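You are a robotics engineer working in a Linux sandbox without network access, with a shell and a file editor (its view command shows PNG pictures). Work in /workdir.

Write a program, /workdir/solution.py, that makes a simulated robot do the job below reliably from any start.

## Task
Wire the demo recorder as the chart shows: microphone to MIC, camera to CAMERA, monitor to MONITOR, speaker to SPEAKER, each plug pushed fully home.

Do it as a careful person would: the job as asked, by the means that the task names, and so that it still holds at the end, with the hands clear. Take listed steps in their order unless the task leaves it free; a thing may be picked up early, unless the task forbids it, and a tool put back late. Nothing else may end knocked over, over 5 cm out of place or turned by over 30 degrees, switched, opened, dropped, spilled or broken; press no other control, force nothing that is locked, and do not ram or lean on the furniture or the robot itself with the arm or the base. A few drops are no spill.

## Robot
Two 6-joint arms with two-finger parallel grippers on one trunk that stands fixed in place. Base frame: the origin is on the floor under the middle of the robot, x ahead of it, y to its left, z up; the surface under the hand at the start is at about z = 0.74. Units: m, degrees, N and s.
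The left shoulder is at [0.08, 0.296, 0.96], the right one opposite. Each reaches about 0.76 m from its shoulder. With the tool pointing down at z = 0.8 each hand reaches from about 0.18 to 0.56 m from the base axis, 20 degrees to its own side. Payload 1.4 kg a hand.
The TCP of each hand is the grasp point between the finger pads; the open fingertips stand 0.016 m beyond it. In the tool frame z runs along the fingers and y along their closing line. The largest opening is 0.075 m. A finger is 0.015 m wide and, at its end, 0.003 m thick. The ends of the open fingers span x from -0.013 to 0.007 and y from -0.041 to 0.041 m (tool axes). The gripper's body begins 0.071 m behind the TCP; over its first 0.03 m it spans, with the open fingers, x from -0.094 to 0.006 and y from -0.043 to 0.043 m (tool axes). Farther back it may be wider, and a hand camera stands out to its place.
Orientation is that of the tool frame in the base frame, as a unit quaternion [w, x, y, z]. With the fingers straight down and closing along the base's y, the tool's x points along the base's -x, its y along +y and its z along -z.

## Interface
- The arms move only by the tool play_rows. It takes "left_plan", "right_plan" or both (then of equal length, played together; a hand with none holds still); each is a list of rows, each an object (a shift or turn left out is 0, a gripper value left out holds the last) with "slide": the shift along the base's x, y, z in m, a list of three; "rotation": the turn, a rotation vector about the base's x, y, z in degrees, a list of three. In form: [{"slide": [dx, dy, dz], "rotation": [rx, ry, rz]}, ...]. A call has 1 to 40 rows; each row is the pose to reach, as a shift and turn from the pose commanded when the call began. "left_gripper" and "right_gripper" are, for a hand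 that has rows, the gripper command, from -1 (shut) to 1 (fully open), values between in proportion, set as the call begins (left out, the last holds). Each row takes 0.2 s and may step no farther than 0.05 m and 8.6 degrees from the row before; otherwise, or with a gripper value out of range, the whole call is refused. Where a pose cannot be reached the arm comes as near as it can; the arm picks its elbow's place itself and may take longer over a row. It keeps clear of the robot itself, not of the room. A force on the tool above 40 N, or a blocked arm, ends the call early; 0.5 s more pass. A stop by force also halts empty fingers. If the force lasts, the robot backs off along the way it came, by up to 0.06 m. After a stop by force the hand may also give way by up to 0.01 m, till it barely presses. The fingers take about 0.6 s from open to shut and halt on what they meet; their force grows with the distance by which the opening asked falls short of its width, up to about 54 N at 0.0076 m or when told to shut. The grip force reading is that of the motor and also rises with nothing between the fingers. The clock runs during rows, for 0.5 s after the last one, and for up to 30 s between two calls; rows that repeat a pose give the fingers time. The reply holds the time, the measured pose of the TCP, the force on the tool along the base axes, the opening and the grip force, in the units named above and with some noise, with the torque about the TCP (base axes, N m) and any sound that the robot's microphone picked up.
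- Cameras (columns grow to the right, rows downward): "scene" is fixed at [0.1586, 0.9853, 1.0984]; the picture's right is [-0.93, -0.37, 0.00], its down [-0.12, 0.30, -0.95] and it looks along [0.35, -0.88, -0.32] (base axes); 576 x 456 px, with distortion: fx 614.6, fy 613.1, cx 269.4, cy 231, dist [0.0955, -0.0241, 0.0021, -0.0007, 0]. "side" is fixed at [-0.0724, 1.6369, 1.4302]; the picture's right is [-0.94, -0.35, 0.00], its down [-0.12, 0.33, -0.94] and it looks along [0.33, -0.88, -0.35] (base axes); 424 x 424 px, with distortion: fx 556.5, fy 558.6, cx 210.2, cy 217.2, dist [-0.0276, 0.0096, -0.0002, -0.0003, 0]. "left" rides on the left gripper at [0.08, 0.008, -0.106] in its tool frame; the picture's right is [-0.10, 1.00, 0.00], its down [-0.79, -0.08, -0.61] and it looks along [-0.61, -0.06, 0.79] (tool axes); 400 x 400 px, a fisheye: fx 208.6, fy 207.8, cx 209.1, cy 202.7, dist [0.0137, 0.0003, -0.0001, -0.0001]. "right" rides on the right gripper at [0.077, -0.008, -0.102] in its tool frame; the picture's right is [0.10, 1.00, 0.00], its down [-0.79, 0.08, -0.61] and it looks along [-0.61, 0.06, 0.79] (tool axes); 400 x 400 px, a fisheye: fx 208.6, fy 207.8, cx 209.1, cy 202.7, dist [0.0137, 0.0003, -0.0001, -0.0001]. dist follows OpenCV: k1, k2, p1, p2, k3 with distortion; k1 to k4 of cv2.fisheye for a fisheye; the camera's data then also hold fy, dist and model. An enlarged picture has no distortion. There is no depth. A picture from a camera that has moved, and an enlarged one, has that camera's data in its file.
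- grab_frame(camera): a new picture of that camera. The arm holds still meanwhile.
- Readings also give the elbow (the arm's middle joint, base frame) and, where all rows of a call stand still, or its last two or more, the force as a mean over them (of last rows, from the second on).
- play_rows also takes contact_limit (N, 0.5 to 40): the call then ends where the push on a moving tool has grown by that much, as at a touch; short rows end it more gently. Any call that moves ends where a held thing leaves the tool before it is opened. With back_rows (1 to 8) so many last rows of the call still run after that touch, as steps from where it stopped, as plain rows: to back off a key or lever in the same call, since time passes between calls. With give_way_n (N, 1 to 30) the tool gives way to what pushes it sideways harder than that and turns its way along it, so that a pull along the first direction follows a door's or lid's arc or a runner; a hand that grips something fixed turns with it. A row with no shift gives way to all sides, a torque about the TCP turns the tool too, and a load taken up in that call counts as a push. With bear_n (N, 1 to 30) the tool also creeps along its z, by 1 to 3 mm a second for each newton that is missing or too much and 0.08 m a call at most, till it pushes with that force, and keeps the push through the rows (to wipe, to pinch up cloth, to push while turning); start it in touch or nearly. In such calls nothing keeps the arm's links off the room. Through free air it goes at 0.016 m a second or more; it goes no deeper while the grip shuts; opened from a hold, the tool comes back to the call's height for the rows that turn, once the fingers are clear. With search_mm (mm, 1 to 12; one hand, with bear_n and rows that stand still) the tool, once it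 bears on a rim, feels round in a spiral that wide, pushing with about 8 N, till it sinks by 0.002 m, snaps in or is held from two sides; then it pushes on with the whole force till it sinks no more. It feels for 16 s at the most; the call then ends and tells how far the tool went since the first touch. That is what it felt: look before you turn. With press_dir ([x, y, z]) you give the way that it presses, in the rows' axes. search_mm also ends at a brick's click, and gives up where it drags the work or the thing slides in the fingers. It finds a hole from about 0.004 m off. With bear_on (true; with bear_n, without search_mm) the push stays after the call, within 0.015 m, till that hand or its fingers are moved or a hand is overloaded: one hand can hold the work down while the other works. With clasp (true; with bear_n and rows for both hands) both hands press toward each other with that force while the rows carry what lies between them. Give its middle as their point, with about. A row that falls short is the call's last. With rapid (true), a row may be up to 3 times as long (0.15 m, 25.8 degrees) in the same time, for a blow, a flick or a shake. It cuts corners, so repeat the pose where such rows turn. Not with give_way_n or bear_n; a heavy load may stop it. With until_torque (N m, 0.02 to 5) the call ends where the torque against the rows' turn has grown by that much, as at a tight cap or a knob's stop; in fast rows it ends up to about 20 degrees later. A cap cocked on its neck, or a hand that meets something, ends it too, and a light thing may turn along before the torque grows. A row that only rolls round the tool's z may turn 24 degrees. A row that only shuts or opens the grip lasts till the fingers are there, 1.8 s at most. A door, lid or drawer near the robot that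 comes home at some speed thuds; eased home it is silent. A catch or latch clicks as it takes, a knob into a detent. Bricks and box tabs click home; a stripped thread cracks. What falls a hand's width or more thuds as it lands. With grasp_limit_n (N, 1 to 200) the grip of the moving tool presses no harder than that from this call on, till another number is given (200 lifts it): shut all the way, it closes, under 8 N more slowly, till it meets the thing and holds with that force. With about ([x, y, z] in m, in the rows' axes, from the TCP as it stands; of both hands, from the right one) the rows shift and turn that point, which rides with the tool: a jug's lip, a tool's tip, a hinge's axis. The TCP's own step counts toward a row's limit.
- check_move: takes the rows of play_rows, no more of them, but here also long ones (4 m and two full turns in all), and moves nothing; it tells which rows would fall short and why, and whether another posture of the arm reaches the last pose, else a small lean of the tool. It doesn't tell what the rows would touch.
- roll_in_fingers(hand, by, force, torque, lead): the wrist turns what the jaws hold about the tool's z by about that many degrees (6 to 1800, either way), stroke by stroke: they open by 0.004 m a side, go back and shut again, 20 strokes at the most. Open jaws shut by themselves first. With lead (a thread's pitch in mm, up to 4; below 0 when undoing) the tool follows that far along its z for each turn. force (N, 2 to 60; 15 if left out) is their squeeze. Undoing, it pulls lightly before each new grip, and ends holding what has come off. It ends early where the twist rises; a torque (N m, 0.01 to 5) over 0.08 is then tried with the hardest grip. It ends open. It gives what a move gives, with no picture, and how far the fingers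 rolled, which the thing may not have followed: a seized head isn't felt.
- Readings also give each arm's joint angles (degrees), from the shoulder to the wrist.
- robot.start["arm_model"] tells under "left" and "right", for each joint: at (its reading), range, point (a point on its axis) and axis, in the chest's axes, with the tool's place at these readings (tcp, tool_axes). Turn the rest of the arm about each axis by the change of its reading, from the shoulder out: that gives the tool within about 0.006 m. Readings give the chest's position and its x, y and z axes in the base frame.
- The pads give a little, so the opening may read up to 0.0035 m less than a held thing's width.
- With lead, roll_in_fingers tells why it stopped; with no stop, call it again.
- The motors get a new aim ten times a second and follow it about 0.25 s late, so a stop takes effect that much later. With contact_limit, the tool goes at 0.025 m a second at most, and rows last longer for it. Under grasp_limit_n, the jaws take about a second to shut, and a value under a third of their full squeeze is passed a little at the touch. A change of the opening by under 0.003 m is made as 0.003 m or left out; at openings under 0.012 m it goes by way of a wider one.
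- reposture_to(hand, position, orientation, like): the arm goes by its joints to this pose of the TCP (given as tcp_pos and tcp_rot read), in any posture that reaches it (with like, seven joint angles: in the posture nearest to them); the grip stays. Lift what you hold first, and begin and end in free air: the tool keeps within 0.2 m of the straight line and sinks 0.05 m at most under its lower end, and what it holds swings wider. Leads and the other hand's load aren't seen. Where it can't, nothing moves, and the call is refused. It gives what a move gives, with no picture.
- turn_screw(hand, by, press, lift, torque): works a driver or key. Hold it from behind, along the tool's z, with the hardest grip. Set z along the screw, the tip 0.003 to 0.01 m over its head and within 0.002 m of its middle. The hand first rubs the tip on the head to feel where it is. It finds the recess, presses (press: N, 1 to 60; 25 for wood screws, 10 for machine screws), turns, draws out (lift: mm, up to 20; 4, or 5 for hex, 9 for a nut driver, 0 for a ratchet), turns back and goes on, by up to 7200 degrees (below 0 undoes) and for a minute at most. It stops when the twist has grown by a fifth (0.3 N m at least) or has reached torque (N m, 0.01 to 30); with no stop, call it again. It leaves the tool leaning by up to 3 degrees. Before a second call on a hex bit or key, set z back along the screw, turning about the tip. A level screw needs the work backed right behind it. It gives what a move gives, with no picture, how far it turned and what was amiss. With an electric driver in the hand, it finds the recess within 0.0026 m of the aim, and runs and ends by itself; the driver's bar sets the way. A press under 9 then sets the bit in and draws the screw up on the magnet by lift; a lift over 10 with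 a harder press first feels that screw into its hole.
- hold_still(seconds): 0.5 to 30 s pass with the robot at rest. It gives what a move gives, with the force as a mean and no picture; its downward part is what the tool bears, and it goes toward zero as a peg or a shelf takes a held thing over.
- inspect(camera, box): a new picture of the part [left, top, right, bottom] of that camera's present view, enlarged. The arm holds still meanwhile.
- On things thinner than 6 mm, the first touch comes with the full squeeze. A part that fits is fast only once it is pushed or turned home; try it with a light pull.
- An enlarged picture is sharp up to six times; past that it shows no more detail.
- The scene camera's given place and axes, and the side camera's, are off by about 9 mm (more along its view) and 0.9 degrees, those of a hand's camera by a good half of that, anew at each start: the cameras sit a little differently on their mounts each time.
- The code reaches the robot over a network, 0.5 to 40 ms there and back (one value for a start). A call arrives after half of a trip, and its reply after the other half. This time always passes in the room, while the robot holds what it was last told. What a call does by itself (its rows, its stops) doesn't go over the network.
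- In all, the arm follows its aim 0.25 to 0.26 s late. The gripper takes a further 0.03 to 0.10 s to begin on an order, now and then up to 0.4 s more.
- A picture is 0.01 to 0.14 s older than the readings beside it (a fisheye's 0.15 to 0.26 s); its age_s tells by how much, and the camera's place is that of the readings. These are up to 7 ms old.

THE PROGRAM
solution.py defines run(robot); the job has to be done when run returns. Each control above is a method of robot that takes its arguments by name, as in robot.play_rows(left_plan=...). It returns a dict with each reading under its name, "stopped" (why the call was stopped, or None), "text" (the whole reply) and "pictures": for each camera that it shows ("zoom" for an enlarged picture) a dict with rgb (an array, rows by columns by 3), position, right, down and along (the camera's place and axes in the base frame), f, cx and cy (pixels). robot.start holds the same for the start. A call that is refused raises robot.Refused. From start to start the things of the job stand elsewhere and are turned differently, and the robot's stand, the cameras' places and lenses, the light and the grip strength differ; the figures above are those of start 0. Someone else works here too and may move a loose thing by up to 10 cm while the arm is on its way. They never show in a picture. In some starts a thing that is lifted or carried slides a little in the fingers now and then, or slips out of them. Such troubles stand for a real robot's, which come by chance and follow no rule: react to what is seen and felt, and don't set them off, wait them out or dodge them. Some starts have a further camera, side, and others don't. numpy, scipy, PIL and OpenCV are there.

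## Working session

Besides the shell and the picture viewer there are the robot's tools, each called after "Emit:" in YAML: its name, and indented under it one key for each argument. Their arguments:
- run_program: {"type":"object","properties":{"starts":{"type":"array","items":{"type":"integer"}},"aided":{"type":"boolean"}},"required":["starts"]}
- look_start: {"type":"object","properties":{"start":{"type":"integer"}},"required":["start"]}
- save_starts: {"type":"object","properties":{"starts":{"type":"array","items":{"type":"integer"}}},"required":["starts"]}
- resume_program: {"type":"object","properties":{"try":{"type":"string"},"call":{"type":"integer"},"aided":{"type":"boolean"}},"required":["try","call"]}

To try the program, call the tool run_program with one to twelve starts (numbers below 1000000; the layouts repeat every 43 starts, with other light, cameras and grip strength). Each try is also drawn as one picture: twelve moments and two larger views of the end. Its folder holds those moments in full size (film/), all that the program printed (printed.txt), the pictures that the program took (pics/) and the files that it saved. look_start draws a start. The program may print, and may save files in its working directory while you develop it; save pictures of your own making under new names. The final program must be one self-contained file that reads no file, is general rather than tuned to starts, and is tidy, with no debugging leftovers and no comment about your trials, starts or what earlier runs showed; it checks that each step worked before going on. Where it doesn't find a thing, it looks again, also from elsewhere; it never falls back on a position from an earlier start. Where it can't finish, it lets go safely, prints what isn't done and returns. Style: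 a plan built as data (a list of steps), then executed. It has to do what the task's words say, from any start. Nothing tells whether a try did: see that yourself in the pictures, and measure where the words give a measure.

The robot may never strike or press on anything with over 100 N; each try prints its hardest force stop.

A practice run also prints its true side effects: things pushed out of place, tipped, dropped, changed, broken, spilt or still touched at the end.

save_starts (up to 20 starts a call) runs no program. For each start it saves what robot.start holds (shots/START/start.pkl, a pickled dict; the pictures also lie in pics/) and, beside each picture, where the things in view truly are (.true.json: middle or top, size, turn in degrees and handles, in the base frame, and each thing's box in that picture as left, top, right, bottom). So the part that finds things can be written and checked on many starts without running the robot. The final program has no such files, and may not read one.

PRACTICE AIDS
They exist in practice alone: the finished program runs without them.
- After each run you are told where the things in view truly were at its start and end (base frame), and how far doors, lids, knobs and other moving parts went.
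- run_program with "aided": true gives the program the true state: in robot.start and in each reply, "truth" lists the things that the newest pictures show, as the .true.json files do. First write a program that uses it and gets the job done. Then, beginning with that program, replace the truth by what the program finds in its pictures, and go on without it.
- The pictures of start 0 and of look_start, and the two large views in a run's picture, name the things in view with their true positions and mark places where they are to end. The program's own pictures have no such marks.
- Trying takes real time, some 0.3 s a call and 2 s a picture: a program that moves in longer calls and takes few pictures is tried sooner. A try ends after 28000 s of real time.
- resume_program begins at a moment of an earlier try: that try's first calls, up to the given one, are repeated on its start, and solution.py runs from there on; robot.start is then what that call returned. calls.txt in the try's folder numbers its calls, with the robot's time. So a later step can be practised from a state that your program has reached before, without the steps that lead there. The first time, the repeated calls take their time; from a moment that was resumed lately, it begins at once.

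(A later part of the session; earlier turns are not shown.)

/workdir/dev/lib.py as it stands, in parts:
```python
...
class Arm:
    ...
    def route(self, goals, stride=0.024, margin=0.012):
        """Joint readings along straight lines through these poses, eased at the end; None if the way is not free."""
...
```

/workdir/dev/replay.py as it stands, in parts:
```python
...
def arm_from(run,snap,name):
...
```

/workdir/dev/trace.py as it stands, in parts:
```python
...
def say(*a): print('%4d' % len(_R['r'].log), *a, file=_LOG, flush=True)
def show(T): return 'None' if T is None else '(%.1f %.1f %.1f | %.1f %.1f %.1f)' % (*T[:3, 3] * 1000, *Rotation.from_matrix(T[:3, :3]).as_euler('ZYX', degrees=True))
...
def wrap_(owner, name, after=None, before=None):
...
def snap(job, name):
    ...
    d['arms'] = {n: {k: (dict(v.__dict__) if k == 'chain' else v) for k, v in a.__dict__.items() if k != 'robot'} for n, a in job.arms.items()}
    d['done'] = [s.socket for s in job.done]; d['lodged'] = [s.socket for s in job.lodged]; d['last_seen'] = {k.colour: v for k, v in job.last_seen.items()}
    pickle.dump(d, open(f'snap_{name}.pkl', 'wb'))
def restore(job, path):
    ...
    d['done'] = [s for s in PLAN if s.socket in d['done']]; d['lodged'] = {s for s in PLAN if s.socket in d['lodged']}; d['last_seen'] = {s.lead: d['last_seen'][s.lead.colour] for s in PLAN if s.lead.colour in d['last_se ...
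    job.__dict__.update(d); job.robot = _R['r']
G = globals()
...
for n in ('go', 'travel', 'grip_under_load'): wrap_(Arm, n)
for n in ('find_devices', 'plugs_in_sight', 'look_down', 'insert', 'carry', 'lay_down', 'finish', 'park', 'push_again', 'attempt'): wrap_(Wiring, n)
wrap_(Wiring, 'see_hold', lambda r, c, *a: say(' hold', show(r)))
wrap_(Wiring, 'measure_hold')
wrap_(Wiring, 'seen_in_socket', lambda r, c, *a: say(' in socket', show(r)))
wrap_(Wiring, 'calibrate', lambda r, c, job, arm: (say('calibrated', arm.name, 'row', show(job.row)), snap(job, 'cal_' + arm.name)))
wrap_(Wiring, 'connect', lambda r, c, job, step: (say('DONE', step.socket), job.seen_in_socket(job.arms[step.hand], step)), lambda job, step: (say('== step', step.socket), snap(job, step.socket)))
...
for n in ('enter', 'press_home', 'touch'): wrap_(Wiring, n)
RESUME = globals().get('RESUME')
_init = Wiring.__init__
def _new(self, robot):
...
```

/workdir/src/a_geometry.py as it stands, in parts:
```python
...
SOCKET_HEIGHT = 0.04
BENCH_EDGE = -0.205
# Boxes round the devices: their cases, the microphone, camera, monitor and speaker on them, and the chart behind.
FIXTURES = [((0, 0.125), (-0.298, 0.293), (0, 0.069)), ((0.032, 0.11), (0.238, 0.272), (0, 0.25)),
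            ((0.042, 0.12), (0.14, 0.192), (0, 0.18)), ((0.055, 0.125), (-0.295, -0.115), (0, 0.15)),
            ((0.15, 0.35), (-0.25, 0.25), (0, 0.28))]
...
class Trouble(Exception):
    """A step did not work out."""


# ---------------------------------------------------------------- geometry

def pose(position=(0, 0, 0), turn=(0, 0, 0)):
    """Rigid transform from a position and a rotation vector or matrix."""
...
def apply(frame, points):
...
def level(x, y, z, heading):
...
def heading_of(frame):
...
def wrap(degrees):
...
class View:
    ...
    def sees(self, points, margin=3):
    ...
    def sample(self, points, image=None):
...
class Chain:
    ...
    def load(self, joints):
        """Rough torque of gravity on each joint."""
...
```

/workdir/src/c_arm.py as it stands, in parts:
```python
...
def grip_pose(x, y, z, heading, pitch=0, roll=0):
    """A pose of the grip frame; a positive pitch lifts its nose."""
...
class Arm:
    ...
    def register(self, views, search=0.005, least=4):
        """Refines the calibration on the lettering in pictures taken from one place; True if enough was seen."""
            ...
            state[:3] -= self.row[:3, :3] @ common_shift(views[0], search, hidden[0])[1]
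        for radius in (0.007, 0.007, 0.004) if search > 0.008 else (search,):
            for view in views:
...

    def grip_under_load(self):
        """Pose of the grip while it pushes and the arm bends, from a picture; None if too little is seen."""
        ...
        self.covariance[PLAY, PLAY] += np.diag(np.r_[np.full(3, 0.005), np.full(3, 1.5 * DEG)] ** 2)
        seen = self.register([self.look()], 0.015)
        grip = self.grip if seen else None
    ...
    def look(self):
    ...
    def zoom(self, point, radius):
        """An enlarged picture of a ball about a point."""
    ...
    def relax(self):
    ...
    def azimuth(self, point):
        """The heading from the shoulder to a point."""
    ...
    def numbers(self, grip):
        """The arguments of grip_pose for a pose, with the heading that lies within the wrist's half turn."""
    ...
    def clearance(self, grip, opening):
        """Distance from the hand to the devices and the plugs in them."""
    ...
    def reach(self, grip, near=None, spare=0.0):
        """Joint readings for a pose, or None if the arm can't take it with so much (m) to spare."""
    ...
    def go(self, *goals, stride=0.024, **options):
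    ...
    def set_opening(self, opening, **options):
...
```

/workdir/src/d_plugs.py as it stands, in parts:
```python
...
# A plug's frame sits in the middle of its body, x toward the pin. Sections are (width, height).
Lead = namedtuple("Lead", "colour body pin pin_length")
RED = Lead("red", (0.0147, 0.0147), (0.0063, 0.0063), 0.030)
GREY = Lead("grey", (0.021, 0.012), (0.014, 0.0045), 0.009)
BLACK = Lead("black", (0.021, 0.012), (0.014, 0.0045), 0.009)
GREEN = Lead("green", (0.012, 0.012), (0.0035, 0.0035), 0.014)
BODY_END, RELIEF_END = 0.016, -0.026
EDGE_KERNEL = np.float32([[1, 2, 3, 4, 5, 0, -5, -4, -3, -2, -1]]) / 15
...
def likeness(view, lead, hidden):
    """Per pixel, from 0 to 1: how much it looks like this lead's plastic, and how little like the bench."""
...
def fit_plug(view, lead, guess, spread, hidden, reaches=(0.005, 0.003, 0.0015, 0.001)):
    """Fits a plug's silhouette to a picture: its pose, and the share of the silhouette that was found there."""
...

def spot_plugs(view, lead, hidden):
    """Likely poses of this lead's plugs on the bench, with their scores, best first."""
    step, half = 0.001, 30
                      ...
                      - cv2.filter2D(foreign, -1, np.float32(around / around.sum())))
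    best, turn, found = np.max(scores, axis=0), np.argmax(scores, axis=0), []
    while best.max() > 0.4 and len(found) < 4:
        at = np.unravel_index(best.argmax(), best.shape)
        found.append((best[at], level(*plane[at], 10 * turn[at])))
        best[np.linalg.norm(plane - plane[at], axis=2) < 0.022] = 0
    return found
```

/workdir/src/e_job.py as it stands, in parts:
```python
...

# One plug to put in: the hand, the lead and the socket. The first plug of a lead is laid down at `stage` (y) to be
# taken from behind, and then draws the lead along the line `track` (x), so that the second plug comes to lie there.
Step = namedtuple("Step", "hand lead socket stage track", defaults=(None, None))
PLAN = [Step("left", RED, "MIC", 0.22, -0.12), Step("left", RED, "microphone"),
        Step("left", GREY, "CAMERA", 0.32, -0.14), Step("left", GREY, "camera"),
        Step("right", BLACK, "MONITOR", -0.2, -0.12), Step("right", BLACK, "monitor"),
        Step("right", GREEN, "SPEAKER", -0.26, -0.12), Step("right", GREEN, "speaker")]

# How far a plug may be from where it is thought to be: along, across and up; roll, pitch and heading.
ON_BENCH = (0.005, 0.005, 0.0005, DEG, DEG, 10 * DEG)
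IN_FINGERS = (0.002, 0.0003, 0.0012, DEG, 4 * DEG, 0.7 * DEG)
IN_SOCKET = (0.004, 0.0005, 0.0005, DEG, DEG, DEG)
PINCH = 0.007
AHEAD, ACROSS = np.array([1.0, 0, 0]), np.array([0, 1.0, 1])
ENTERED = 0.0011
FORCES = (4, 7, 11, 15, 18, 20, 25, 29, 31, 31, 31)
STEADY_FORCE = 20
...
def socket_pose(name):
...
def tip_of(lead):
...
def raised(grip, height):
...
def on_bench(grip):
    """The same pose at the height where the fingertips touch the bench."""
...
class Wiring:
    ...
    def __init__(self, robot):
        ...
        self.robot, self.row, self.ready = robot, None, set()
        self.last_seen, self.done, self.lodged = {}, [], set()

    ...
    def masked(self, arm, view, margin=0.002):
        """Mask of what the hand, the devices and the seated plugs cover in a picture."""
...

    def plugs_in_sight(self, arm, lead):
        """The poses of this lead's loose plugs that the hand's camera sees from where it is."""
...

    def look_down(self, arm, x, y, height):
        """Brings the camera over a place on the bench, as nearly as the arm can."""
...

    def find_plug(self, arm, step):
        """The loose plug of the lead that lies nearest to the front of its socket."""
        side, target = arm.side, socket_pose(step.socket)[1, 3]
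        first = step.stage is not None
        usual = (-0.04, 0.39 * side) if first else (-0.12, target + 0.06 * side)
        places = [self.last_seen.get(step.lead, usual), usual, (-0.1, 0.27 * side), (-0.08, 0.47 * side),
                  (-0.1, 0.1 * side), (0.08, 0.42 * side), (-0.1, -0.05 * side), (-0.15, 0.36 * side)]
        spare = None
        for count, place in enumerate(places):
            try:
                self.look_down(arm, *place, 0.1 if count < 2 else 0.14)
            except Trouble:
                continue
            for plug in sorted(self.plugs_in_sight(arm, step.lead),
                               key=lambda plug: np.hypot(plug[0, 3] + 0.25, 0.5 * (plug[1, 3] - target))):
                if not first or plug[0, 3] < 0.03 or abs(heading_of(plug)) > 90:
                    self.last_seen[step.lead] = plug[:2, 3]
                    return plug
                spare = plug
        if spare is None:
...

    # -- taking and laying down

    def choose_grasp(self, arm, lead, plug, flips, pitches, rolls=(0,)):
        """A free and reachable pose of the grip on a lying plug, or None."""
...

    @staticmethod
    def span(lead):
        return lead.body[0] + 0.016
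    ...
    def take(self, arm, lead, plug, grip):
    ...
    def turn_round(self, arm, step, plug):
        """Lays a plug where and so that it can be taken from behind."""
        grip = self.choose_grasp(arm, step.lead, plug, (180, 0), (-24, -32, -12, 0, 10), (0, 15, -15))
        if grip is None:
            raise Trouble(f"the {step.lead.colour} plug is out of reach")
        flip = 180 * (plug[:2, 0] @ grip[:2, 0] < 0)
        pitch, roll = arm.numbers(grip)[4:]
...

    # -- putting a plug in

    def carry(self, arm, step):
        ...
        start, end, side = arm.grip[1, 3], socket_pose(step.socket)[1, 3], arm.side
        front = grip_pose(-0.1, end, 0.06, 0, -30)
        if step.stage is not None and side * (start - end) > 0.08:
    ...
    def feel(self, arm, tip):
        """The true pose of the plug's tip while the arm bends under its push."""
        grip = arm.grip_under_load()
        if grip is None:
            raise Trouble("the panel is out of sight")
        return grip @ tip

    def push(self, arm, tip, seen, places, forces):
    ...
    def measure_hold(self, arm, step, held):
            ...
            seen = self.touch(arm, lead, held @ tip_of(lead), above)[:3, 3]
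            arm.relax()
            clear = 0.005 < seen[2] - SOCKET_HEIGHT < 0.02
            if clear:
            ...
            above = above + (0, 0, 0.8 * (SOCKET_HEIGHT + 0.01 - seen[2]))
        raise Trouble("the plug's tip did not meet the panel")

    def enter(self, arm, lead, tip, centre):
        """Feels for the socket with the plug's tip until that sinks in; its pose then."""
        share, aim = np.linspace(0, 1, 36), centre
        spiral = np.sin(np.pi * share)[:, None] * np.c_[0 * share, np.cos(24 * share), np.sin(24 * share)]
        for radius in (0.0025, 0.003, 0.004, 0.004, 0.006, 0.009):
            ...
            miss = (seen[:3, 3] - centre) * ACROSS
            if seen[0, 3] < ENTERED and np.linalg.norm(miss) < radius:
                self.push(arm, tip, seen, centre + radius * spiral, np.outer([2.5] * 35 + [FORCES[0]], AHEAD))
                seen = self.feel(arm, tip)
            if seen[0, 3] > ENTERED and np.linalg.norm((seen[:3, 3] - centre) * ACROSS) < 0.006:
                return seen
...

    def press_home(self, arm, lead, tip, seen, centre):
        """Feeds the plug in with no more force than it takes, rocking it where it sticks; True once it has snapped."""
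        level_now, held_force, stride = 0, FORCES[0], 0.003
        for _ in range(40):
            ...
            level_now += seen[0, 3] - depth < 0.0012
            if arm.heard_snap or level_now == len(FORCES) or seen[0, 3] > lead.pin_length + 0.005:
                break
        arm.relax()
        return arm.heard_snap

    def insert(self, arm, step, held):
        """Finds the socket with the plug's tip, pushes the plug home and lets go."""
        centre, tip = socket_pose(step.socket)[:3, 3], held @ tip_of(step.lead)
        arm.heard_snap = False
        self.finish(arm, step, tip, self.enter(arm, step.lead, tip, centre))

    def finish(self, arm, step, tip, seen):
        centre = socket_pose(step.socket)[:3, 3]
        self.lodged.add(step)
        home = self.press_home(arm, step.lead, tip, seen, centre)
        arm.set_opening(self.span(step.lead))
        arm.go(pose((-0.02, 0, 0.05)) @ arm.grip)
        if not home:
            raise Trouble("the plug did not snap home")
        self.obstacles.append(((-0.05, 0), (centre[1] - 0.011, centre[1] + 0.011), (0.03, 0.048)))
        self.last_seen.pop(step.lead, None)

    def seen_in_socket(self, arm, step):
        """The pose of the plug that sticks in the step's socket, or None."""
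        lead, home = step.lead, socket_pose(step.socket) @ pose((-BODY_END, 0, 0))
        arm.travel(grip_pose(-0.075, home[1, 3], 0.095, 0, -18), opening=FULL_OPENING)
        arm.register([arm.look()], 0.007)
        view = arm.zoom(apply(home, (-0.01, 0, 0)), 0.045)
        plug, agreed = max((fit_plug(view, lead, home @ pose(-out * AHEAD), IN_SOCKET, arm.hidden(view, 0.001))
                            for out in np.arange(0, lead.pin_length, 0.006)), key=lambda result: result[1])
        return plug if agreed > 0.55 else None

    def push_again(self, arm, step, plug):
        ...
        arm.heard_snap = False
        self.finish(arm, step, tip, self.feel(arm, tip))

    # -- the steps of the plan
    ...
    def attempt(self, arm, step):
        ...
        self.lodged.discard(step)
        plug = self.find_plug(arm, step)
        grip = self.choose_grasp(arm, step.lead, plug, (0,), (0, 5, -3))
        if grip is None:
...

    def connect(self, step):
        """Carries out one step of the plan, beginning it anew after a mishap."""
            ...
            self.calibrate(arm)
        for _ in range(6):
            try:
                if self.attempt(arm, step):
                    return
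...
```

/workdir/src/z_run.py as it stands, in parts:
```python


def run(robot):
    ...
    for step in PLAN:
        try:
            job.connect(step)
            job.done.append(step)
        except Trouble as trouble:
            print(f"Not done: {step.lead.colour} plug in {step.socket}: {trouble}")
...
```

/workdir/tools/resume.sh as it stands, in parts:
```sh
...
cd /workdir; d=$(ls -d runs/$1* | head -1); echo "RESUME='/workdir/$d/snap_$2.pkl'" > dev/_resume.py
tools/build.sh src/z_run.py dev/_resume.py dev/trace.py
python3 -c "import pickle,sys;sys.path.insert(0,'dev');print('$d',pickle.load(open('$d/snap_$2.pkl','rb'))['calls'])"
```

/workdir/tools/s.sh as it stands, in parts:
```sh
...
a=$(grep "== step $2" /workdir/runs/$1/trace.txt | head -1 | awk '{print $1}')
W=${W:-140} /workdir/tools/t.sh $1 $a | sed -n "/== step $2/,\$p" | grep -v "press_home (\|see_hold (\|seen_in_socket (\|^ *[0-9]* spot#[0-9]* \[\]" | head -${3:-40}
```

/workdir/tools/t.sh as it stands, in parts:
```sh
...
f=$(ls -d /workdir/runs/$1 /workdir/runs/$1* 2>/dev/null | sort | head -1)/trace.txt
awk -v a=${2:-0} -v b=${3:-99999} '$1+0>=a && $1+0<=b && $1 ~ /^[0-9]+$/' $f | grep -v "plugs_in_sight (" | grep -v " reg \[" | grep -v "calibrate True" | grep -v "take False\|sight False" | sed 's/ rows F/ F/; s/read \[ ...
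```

```bash
cd /workdir && cp -r src src_v1 && python3 - <<'EOF'
p='src/c_arm.py'; s=open(p).read()
s=s.replace("for radius in (0.007, 0.007, 0.004) if search > 0.008 else (search,):","for radius in (0.012, 0.007, 0.004) if search > 0.008 else (search,):")
open(p,'w').write(s)

p='src/d_plugs.py'; s=open(p).read()
s=s.replace('''Lead = namedtuple("Lead", "colour body pin pin_length")
RED = Lead("red", (0.0147, 0.0147), (0.0063, 0.0063), 0.030)
GREY = Lead("grey", (0.021, 0.012), (0.014, 0.0045), 0.009)
BLACK = Lead("black", (0.021, 0.012), (0.014, 0.0045), 0.009)
GREEN = Lead("green", (0.012, 0.012), (0.0035, 0.0035), 0.014)
''','''# A pin that has sunk deeper than `entry` is in its socket, not on the rim.
Lead = namedtuple("Lead", "colour body pin pin_length entry")
RED = Lead("red", (0.0147, 0.0147), (0.0063, 0.0063), 0.030, 0.0028)
GREY = Lead("grey", (0.021, 0.012), (0.014, 0.0045), 0.009, 0.0011)
BLACK = Lead("black", (0.021, 0.012), (0.014, 0.0045), 0.009, 0.0011)
GREEN = Lead("green", (0.012, 0.012), (0.0035, 0.0035), 0.014, 0.0018)
''')
s=s.replace('''def spot_plugs(view, lead, hidden):
    """Likely poses of this lead's plugs on the bench, with their scores, best first."""''','''def plastic_on(view, lead, hidden, frame, xs, ys):
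    """Map of this lead's plastic on a patch of a frame's xy plane, in steps of 1 mm; one half where it is hidden."""
    x, y = np.mgrid[slice(*xs, 0.001), slice(*ys, 0.001)]
    points = apply(frame, np.dstack([x, y, 0 * x]))
    shown = view.sees(points) & (view.sample(points, np.float32(hidden)) == 0)
    return np.where(shown, view.sample(points, likeness(view, lead, hidden)[0]), 0.5)


def spot_plugs(view, lead, hidden):
    """Likely poses of this lead's plugs on the bench, with their scores, best first."""''')
s=s.replace('''    best, turn, found = np.max(scores, axis=0), np.argmax(scores, axis=0), []
''','''    on_top = (plane[..., 0] > BENCH_EDGE + 0.003) & (abs(plane[..., 1]) < BENCH_SIDE - 0.003)
    best, turn, found = np.max(scores, axis=0) * on_top, np.argmax(scores, axis=0), []
''').replace("axis=2) < 0.022] = 0","axis=2) < 0.03] = 0")
open(p,'w').write(s)

p='src/a_geometry.py'; s=open(p).read()
s=s.replace("BENCH_EDGE = -0.205\n","BENCH_EDGE, BENCH_SIDE = -0.205, 0.6\n")
s=s.replace('''    """A step did not work out."""
''','''    """A step did not work out."""


class Missed(Trouble):
    """The plug is still well held, but has not found its socket."""
''')
open(p,'w').write(s)

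p='src/e_job.py'; s=open(p).read()
a=s.index("# One plug to put in"); b=s.index("# How far a plug may")
s=s[:a]+'''# One plug to put in: the hand, the lead and the socket. The first plug of a lead is laid down at `stage` (y) to be
# taken from behind, and then draws the lead along the line `track` (x), so that the second plug comes to lie there.
# A `neighbour` is a lead that still lies loose beside it, and may have to be lifted out of the way.
Step = namedtuple("Step", "hand lead socket stage track neighbour", defaults=(None, None, None))
PLAN = [Step("left", RED, "MIC", 0.22, -0.12, GREY), Step("left", RED, "microphone"),
        Step("left", GREY, "CAMERA", 0.32, -0.14), Step("left", GREY, "camera"),
        Step("right", BLACK, "MONITOR", -0.2, -0.12, GREEN), Step("right", BLACK, "monitor"),
        Step("right", GREEN, "SPEAKER", -0.26, -0.12), Step("right", GREEN, "speaker")]

'''+s[b:]
s=s.replace("ENTERED = 0.0011\n","")
s=s.replace("self.last_seen, self.done, self.lodged = {}, [], set()","self.last_seen, self.done, self.lodged, self.set_aside = {}, [], set(), set()")
a=s.index("    def plugs_in_sight"); b=s.index("    def look_down")
s=s[:a]+s[b:]
a=s.index("    def find_plug"); b=s.index("    # -- taking and laying down")
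s=s[:a]+'''    def survey(self, arm, lead, place, height):
        """Looks down on a place: likely poses of this lead's plugs round it."""
        try:
            self.look_down(arm, *place, height)
        except Trouble:
            return []
        view = arm.look()
        arm.register([view])
        return [guess for _, guess in spot_plugs(view, lead, self.masked(arm, view))]

    def identify(self, arm, lead, guess):
        """The exact pose of a plug that lies about there, or None if there is none."""
        view = arm.zoom(guess[:3, 3], 0.05)
        hidden, fits = self.masked(arm, view), []
        for flip in (0, 180):
            plug, agreed = fit_plug(view, lead, guess @ level(0, 0, 0, flip), ON_BENCH, hidden)
            cable = plastic_on(view, lead, hidden, raised(plug, -0.002), (-0.043, -0.031), (-0.007, 0.008))
            fits.append((agreed + 0.4 * cable.max(1).mean(), agreed, plug))
        _, agreed, plug = max(fits, key=lambda one: one[0])
        return plug if agreed > 0.6 else None

    def find_plug(self, arm, lead, first, usual):
        """A loose plug of the lead: the one that was last seen or, of an untouched lead, the one toward the robot."""
        side, spare = arm.side, None
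        expected = self.last_seen.get(lead, np.array((-0.25, usual[1]) if first else usual))
        for count, place in enumerate([self.last_seen.get(lead, usual), usual, (-0.1, 0.27 * side), (-0.08, 0.47 * side),
                                       (-0.1, 0.1 * side), (0.08, 0.42 * side), (-0.1, -0.05 * side)]):
            guesses = self.survey(arm, lead, place, 0.1 if count < 2 else 0.14)
            for guess in sorted(guesses, key=lambda one: np.linalg.norm(one[:2, 3] - expected)):
                if np.linalg.norm(guess[:2, 3] - place) > 0.07:
                    place = guess[:2, 3]
                    guess = min(self.survey(arm, lead, place, 0.1), default=guess,
                                key=lambda one: np.linalg.norm(one[:2, 3] - place))
                plug = self.identify(arm, lead, guess)
                if plug is not None and (not first or plug[0, 3] < 0.03 or abs(heading_of(plug)) > 90):
                    self.last_seen[lead] = plug[:2, 3]
                    return plug
                spare = spare if plug is None else plug
        if spare is None:
            raise Trouble(f"no loose {lead.colour} plug was found")
        return spare

    def in_the_way(self, arm, step, plug):
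        """Whether the neighbouring lead lies where the fingers will close on this plug, or where it is to be laid."""
        view = arm.look()
        hidden, half = self.masked(arm, view), step.lead.body[0] / 2 + 0.011
        near = [plastic_on(view, step.neighbour, hidden, plug, xs, (-width, width))
                for xs, width in (((-0.02, BODY_END - 0.002), half), ((-0.055, -0.02), 0.01))]
        return (sum((patch > 0.6).sum() for patch in near) > 25
                or any(score > 0.6 and abs(other[1, 3]) < abs(step.stage) + 0.06
                       for score, other in spot_plugs(view, step.neighbour, hidden)))

'''+s[b:]

a=s.index("    def choose_grasp"); b=s.index("    @staticmethod\n    def span")
s=s[:a]+'''    def choose_grasp(self, arm, lead, plug, flips, pitches, rolls, skews):
        """The least awkward free and reachable pose of the grip on a lying plug, or None."""
        options = itertools.product(flips, pitches, rolls, skews)
        for flip, pitch, roll, skew in sorted(options, key=lambda option: 2.5 * abs(option[2]) + abs(option[3])):
            x, y, _ = apply(plug, (0 if flip else 0.001 - PINCH, 0, 0))
            grip = on_bench(grip_pose(x, y, 0, heading_of(plug) + flip + skew, pitch, roll))
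            if (all(arm.clearance(raised(grip, height), self.span(lead)) > 0.004 for height in (0, 0.04, 0.07))
                    and all(arm.reach(raised(grip, height), spare=0.006) is not None for height in (0, 0.07))):
                return grip
        return None

    def any_grasp(self, arm, lead, plug):
        """A pose of the grip in which a plug can at least be moved, from its front if that can be done."""
        grip = self.choose_grasp(arm, lead, plug, (180, 0), (-24, -32, -12, 0, 10, -45), (0, 12, -12, 24, -24),
                                 (0, 7, -7, 14, -14, 21, -21, 32, -32, 45, -45))
        if grip is None:
            raise Trouble(f"the {lead.colour} plug is out of reach")
        return grip

'''+s[b:]
s=s.replace('''        grip = self.choose_grasp(arm, step.lead, plug, (180, 0), (-24, -32, -12, 0, 10), (0, 15, -15))
        if grip is None:
            raise Trouble(f"the {step.lead.colour} plug is out of reach")
''','''        grip = self.any_grasp(arm, step.lead, plug)
''')
s=s.replace('''    # -- putting a plug in
''','''    def lay_aside(self, arm, lead, clear_of):
        """Lifts a whole lead off the bench by its near plug, and lays it out straight, away from a place."""
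        self.set_aside.add(lead)
        plug = self.find_plug(arm, lead, True, (-0.08, clear_of[1]))
        grip = self.any_grasp(arm, lead, plug)
        lane = arm.side * (0.53 if abs(clear_of[1]) < 0.44 else 0.36)
        x, y = plug[:2, 3]
        rise = arm.side * max(arm.side * y, 0.35)
        way = []
        for place in ((x + 0.02, (y + rise) / 2, 0.15), (0.02, rise, 0.31), (0.08, lane, 0.31), (0.04, lane, 0.22),
                      (-0.04, lane, 0.11), (-0.13, lane, 0.04)):
            poses = (grip_pose(*place, arm.azimuth(place) * np.clip(place[2] / 0.3, 0, 1), pitch)
                     for pitch in (-24, -12, 0, 12, 24, 36))
            way += itertools.islice((one for one in poses if arm.reach(one, spare=0.004) is not None), 1)
        self.take(arm, lead, plug, grip)
        arm.go(*way, stride=0.016)
        self.lay_down(arm, lead)

    # -- putting a plug in
''')
s=s.replace("front = grip_pose(-0.1, end, 0.06, 0, -30)","front = grip_pose(-0.1, end + 0.025 * side, 0.06, 0, -30)")
s=s.replace('''        grip = arm.grip_under_load()
        if grip is None:
            raise Trouble("the panel is out of sight")
        return grip @ tip
''','''        for search in (0.015, 0.03, 0.009):
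            grip = arm.grip_under_load(search)
            if grip is not None:
                return grip @ tip
        raise Trouble("the panel is out of sight")
''')
s=s.replace('''raise Trouble("the plug's tip did not meet the panel")''','''raise Missed("the plug's tip did not meet the panel")''')
s=s.replace("share, aim = np.linspace(0, 1, 36), centre\n","share, aim = np.linspace(0, 1, 36), centre\n")
s=s.replace("if seen[0, 3] < ENTERED and","if seen[0, 3] < lead.entry and").replace("if seen[0, 3] > ENTERED and","if seen[0, 3] > lead.entry and")
s=s.replace('''            arm.relax()
        raise Trouble("the plug did not find the socket")''','''            arm.relax()
        raise Missed("the plug did not find the socket")''')
s=s.replace('''    def press_home(self, arm, lead, tip, seen, centre):
        """Feeds the plug in with no more force than it takes, rocking it where it sticks; True once it has snapped."""
''','''    def press_home(self, arm, step, tip, seen):
        """Feeds the plug in with no more force than it takes, rocking it where it sticks, till it snaps home."""
        centre = socket_pose(step.socket)[:3, 3] + DROOP
''')
s=s.replace('''            if arm.heard_snap or level_now == len(FORCES) or seen[0, 3] > lead.pin_length + 0.005:
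                break
        arm.relax()
        return arm.heard_snap
''','''            if seen[0, 3] > 0.003:
                self.lodged.add(step)
            elif force > 12 and step not in self.lodged:
                arm.relax()
                raise Missed("the plug stood on the socket's rim")
            if arm.heard_snap or level_now == len(FORCES) or seen[0, 3] > step.lead.pin_length + 0.005:
                break
        arm.relax()
''')
a=s.index("    def insert(self"); b=s.index("    def seen_in_socket")
s=s[:a]+'''    def insert(self, arm, step, held):
        """Carries the held plug to its socket, finds that with its tip, pushes the plug home and lets go."""
        centre, arm.heard_snap = socket_pose(step.socket)[:3, 3] + DROOP, False
        for tries_left in (2, 1, 0):
            self.carry(arm, step)
            try:
                held = self.measure_hold(arm, step, held)
                tip = held @ tip_of(step.lead)
                self.press_home(arm, step, tip, self.enter(arm, step.lead, tip, centre))
                return self.let_go(arm, step)
            except Missed:
                if not tries_left:
                    raise
                arm.go(pose(-0.025 * AHEAD) @ arm.grip)

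    def let_go(self, arm, step):
        """Leaves the plug in its socket; it counts as home only if it was heard to snap."""
        y = socket_pose(step.socket)[1, 3]
        arm.set_opening(self.span(step.lead))
        arm.go(pose((-0.02, 0, 0.05)) @ arm.grip)
        if not arm.heard_snap:
            raise Trouble("the plug did not snap home")
        self.obstacles.append(((-0.05, 0), (y - 0.011, y + 0.011), (0.03, 0.048)))
        self.last_seen.pop(step.lead, None)

'''+s[b:]
s=s.replace('''        self.finish(arm, step, tip, self.feel(arm, tip))
''','''        self.press_home(arm, step, tip, self.feel(arm, tip))
        self.let_go(arm, step)
''')
s=s.replace("PINCH = 0.007\n","PINCH = 0.007\nDROOP = np.array([0, 0, 0.0007])\n")
a=s.index("        plug = self.find_plug(arm, step)\n"); b=s.index("    def connect(self")
s=s[:a]+'''        first = step.stage is not None
        usual = (-0.06, 0.39 * arm.side) if first else (-0.13, 0.22 * arm.side)
        plug = self.find_plug(arm, step.lead, first, usual)
        if step.neighbour and step.neighbour not in self.set_aside:
            if self.in_the_way(arm, step, plug):
                self.lay_aside(arm, step.neighbour, plug[:2, 3])
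                return False
            self.set_aside.add(step.neighbour)
        grip = self.choose_grasp(arm, step.lead, plug, (0,), (0, 5, -3), (0,), (0, 7, -7, 14, -14, 21, -21))
        if grip is None:
            self.turn_round(arm, step, plug)
            return False
        self.insert(arm, step, self.take(arm, step.lead, plug, grip))
        return True

'''+s[b:]
s=s.replace("        for _ in range(6):\n            try:\n                if self.attempt","        for _ in range(8):\n            try:\n                if self.attempt")
open(p,'w').write(s)

p='src/c_arm.py'; s=open(p).read()
s=s.replace("def grip_under_load(self):","def grip_under_load(self, search):").replace("self.register([self.look()], 0.015)","self.register([self.look()], search)")
open(p,'w').write(s)

p='src/z_run.py'; s=open(p).read()
s=s.replace('''        try:
            job.connect(step)
''','''        try:
            if step.stage is None and not any(earlier.lead is step.lead for earlier in job.done):
                raise Trouble("the lead's other plug is not in")
            job.connect(step)
''')
open(p,'w').write(s)

p='dev/trace.py'; s=open(p).read()
s=s.replace("'plugs_in_sight', 'look_down', 'insert', 'carry', 'lay_down', 'finish', ","'identify', 'survey', 'look_down', 'insert', 'carry', 'lay_down', 'let_go', ")
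s=s.replace("wrap_(Wiring, 'measure_hold')","""wrap_(Wiring, 'measure_hold')
wrap_(Wiring, 'in_the_way', lambda r, c, *a: say(' in the way', r))
wrap_(Wiring, 'lay_aside', lambda r, c, job, arm, lead, p: (say(' laid aside', show(arm.grip)), job.survey(arm, lead, (-0.05, arm.side * 0.45), 0.17)))""")
s=s.replace("d['last_seen'] = {k.colour","d['set_aside'] = [k.colour for k in job.set_aside]; d['last_seen'] = {k.colour")
s=s.replace("    job.__dict__.update(d); job.robot","    d['set_aside'] = {s.lead for s in PLAN if s.lead.colour in d.get('set_aside', ())}\n    job.__dict__.update(d); job.robot")
s=s.replace("RESUME = globals().get('RESUME')","RESUME = globals().get('RESUME')\nif globals().get('ONLY'): PLAN[:] = [s for s in PLAN if s.hand == ONLY]")
open(p,'w').write(s)
p='tools/t.sh'; s=open(p).read(); s=s.replace('plugs_in_sight (','identify (').replace('sight False','survey False'); open(p,'w').write(s)
EOF
tools/build.sh src/z_run.py dev/trace.py; cat > dev/t_way.py <<'EOF'
from replay import *
class J(Wiring):
    def __init__(s): s.obstacles=list(FIXTURES)
j=J()
for run in sorted(glob.glob('/workdir/runs/025*')):
    run=run.split('/')[-1]; K=load(run); o=run
    for lead,other in((RED,GREY),(BLACK,GREEN)):
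        i=[i for i,k in enumerate(K) if k['tag']=='spot' and k['lead']==lead.colour][0]; k=K[i]
        t=[k for k in K[i:] if k['tag']=='take'][0]; plug=t['P']; half=lead.body[0]/2+0.011
        near=[plastic_on(k['v'],other,k['hidden'],plug,xs,(-w,w)) for xs,w in(((-0.02,0.014),half),((-0.055,-0.02),0.01))]
        o+=' %s %s %s'%(lead.colour,[int((p>0.6).sum()) for p in near],[('%.2f'%s,'%.0f %.0f'%tuple(P[:2,3]*1e3)) for s,P in spot_plugs(k['v'],other,k['hidden'])])
    print(o)
# reach near devices
a=arm_from('025_start4','SPEAKER','right'); j.obstacles=a.obstacles
import time
for x in(-0.02,-0.028,-0.04,-0.055):
  row=''
  for h in range(0,360,30):
    t=time.time()
    try: g=j.any_grasp(a,GREEN,level(x,-0.21,0.006,h)); row+=' %3d:%4.0f%4.0f%4.0f'%(h,wrap(heading_of(g)-h),*a.numbers(g)[4:])
    except Trouble: row+=' %3d: none %.0fs  '%(h,time.time()-t)
  print(x,row)
EOF
cd dev; python3 t_way.py
```

```text
025_start11 red [0, 0] [('0.62', '-136 466'), ('0.47', '121 449')] black [0, 0] [('0.92', '-28 -350'), ('0.51', '2 -351')]
025_start12 red [0, 0] [('0.95', '-26 328')] black [0, 0] [('0.84', '-96 -294'), ('0.46', '-66 -297')]
025_start13 red [0, 0] [('0.96', '-72 410')] black [0, 0] [('0.93', '-123 -306'), ('0.49', '-94 -314')]
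025_start2 red [0, 0] [('0.98', '-86 465')] black [0, 0] [('0.69', '-99 -357')]
025_start4 red [0, 0] [('0.88', '129 401'), ('0.69', '-136 407')] black [0, 0] [('0.96', '-87 -217'), ('0.49', '-59 -228')]
025_start5 red [0, 0] [('0.96', '-129 401')] black [0, 0] [('0.79', '-111 -353'), ('0.41', '-81 -353')]
025_start6 red [0, 0] [('0.97', '-38 416')] black [50, 16] [('0.90', '-83 -327'), ('0.45', '-53 -328')]
025_start7 red [0, 0] [('0.69', '-14 313')] black [0, 0] [('0.87', '-43 -293')]
025_start8 red [0, 0] [('0.93', '-117 426')] black [0, 0] [('0.69', '-97 -334')]
025_start9 red [0, 0] [('0.93', '-78 433')] black [103, 89] [('0.83', '104 -340'), ('0.51', '-132 -288')]
-0.02    0:  14  10   0  30: -14  10   0  60: -14  10 -12  90: -14  -0 -24 120:-135  10  24 150:-159  10  12 180:-180  10  12 210: 148  10  12 240:-173  10 -24 270: 166  -0 -24 300:  -7 -12  24 330:  32  10  12
-0.028    0:  14  -0   0  30:   0  10   0  60:   0  -0 -12  90: -14  -0 -12 120:-180 -12  24 150:-135  10  -0 180:-166  10  -0 210: 173  10  -0 240: 180  10 -12 270: 166  -0 -12 300:   0 -12  24 330:  21  -0  12
-0.04    0:   0  10   0  30:   0  -0   0  60:   0  -0   0  90: -14  -0   0 120:-180 -12  12 150:-173  10  12 180:-173  10   0 210:-180  10   0 240: 180  10   0 270: 166  -0   0 300: 166 -12 -12 330:   7  10  12
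-0.055    0:   0  -0   0  30:   0  -0   0  60:   0 -12   0  90:-180 -45   0 120: -14 -12   0 150:-166  10   0 180:-180  -0   0 210:-180  -0   0 240: 180 -12   0 270:-180 -12   0 300: 159 -12   0 330:-173 -45   0
```

```bash
cd /workdir && sed -i 's/axis=2) < 0.03\] = 0/axis=2) < 0.04] = 0/' src/d_plugs.py && tools/build.sh src/z_run.py dev/trace.py && cat > dev/t_aside.py <<'EOF'
from replay import *
for run,name in(('025_start4','right'),('025_start9','right'),('025_start11','right'),('025_start4','left'),('025_start9','left')):
  arm=arm_from(run,'SPEAKER',name)
  for lane in(0.53,0.36):
    lane*=arm.side; x,y=-0.1,0.3*arm.side; rise=arm.side*0.35; way=[]; o=''
    for place in ((x + 0.02, (y + rise) / 2, 0.15), (0.02, rise, 0.31), (0.08, lane, 0.31), (0.04, lane, 0.22),(-0.04, lane, 0.11), (-0.13, lane, 0.04)):
        ps=[p for p in (-24,-12,0,12,24,36) if arm.reach(grip_pose(*place, arm.azimuth(place) * np.clip(place[2] / 0.3, 0, 1), p),spare=0.004) is not None]
        o+=' %s'%ps[:1]
        if ps: way.append(grip_pose(*place, arm.azimuth(place) * np.clip(place[2] / 0.3, 0, 1), ps[0]))
    print(run,name,lane,o,arm.route(way,0.016) is not None)
EOF
cd dev; python3 t_aside.py
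```

```text
025_start4 right -0.53  [-24] [-12] [0] [-24] [-24] [-24] True
025_start4 right -0.36  [-24] [-12] [0] [-24] [-24] [-24] True
025_start9 right -0.53  [-24] [0] [12] [0] [-24] [-24] True
025_start9 right -0.36  [-24] [0] [0] [-12] [-24] [-24] True
025_start11 right -0.53  [-24] [0] [12] [0] [-24] [-24] True
025_start11 right -0.36  [-24] [0] [12] [-12] [-24] [-24] True
025_start4 left 0.53  [-24] [0] [24] [0] [-24] [-24] True
025_start4 left 0.36  [-24] [0] [0] [-12] [-24] [-24] True
025_start9 left 0.53  [-24] [-12] [0] [-12] [-24] [-24] True
025_start9 left 0.36  [-24] [-12] [0] [-24] [-24] [-24] True
```

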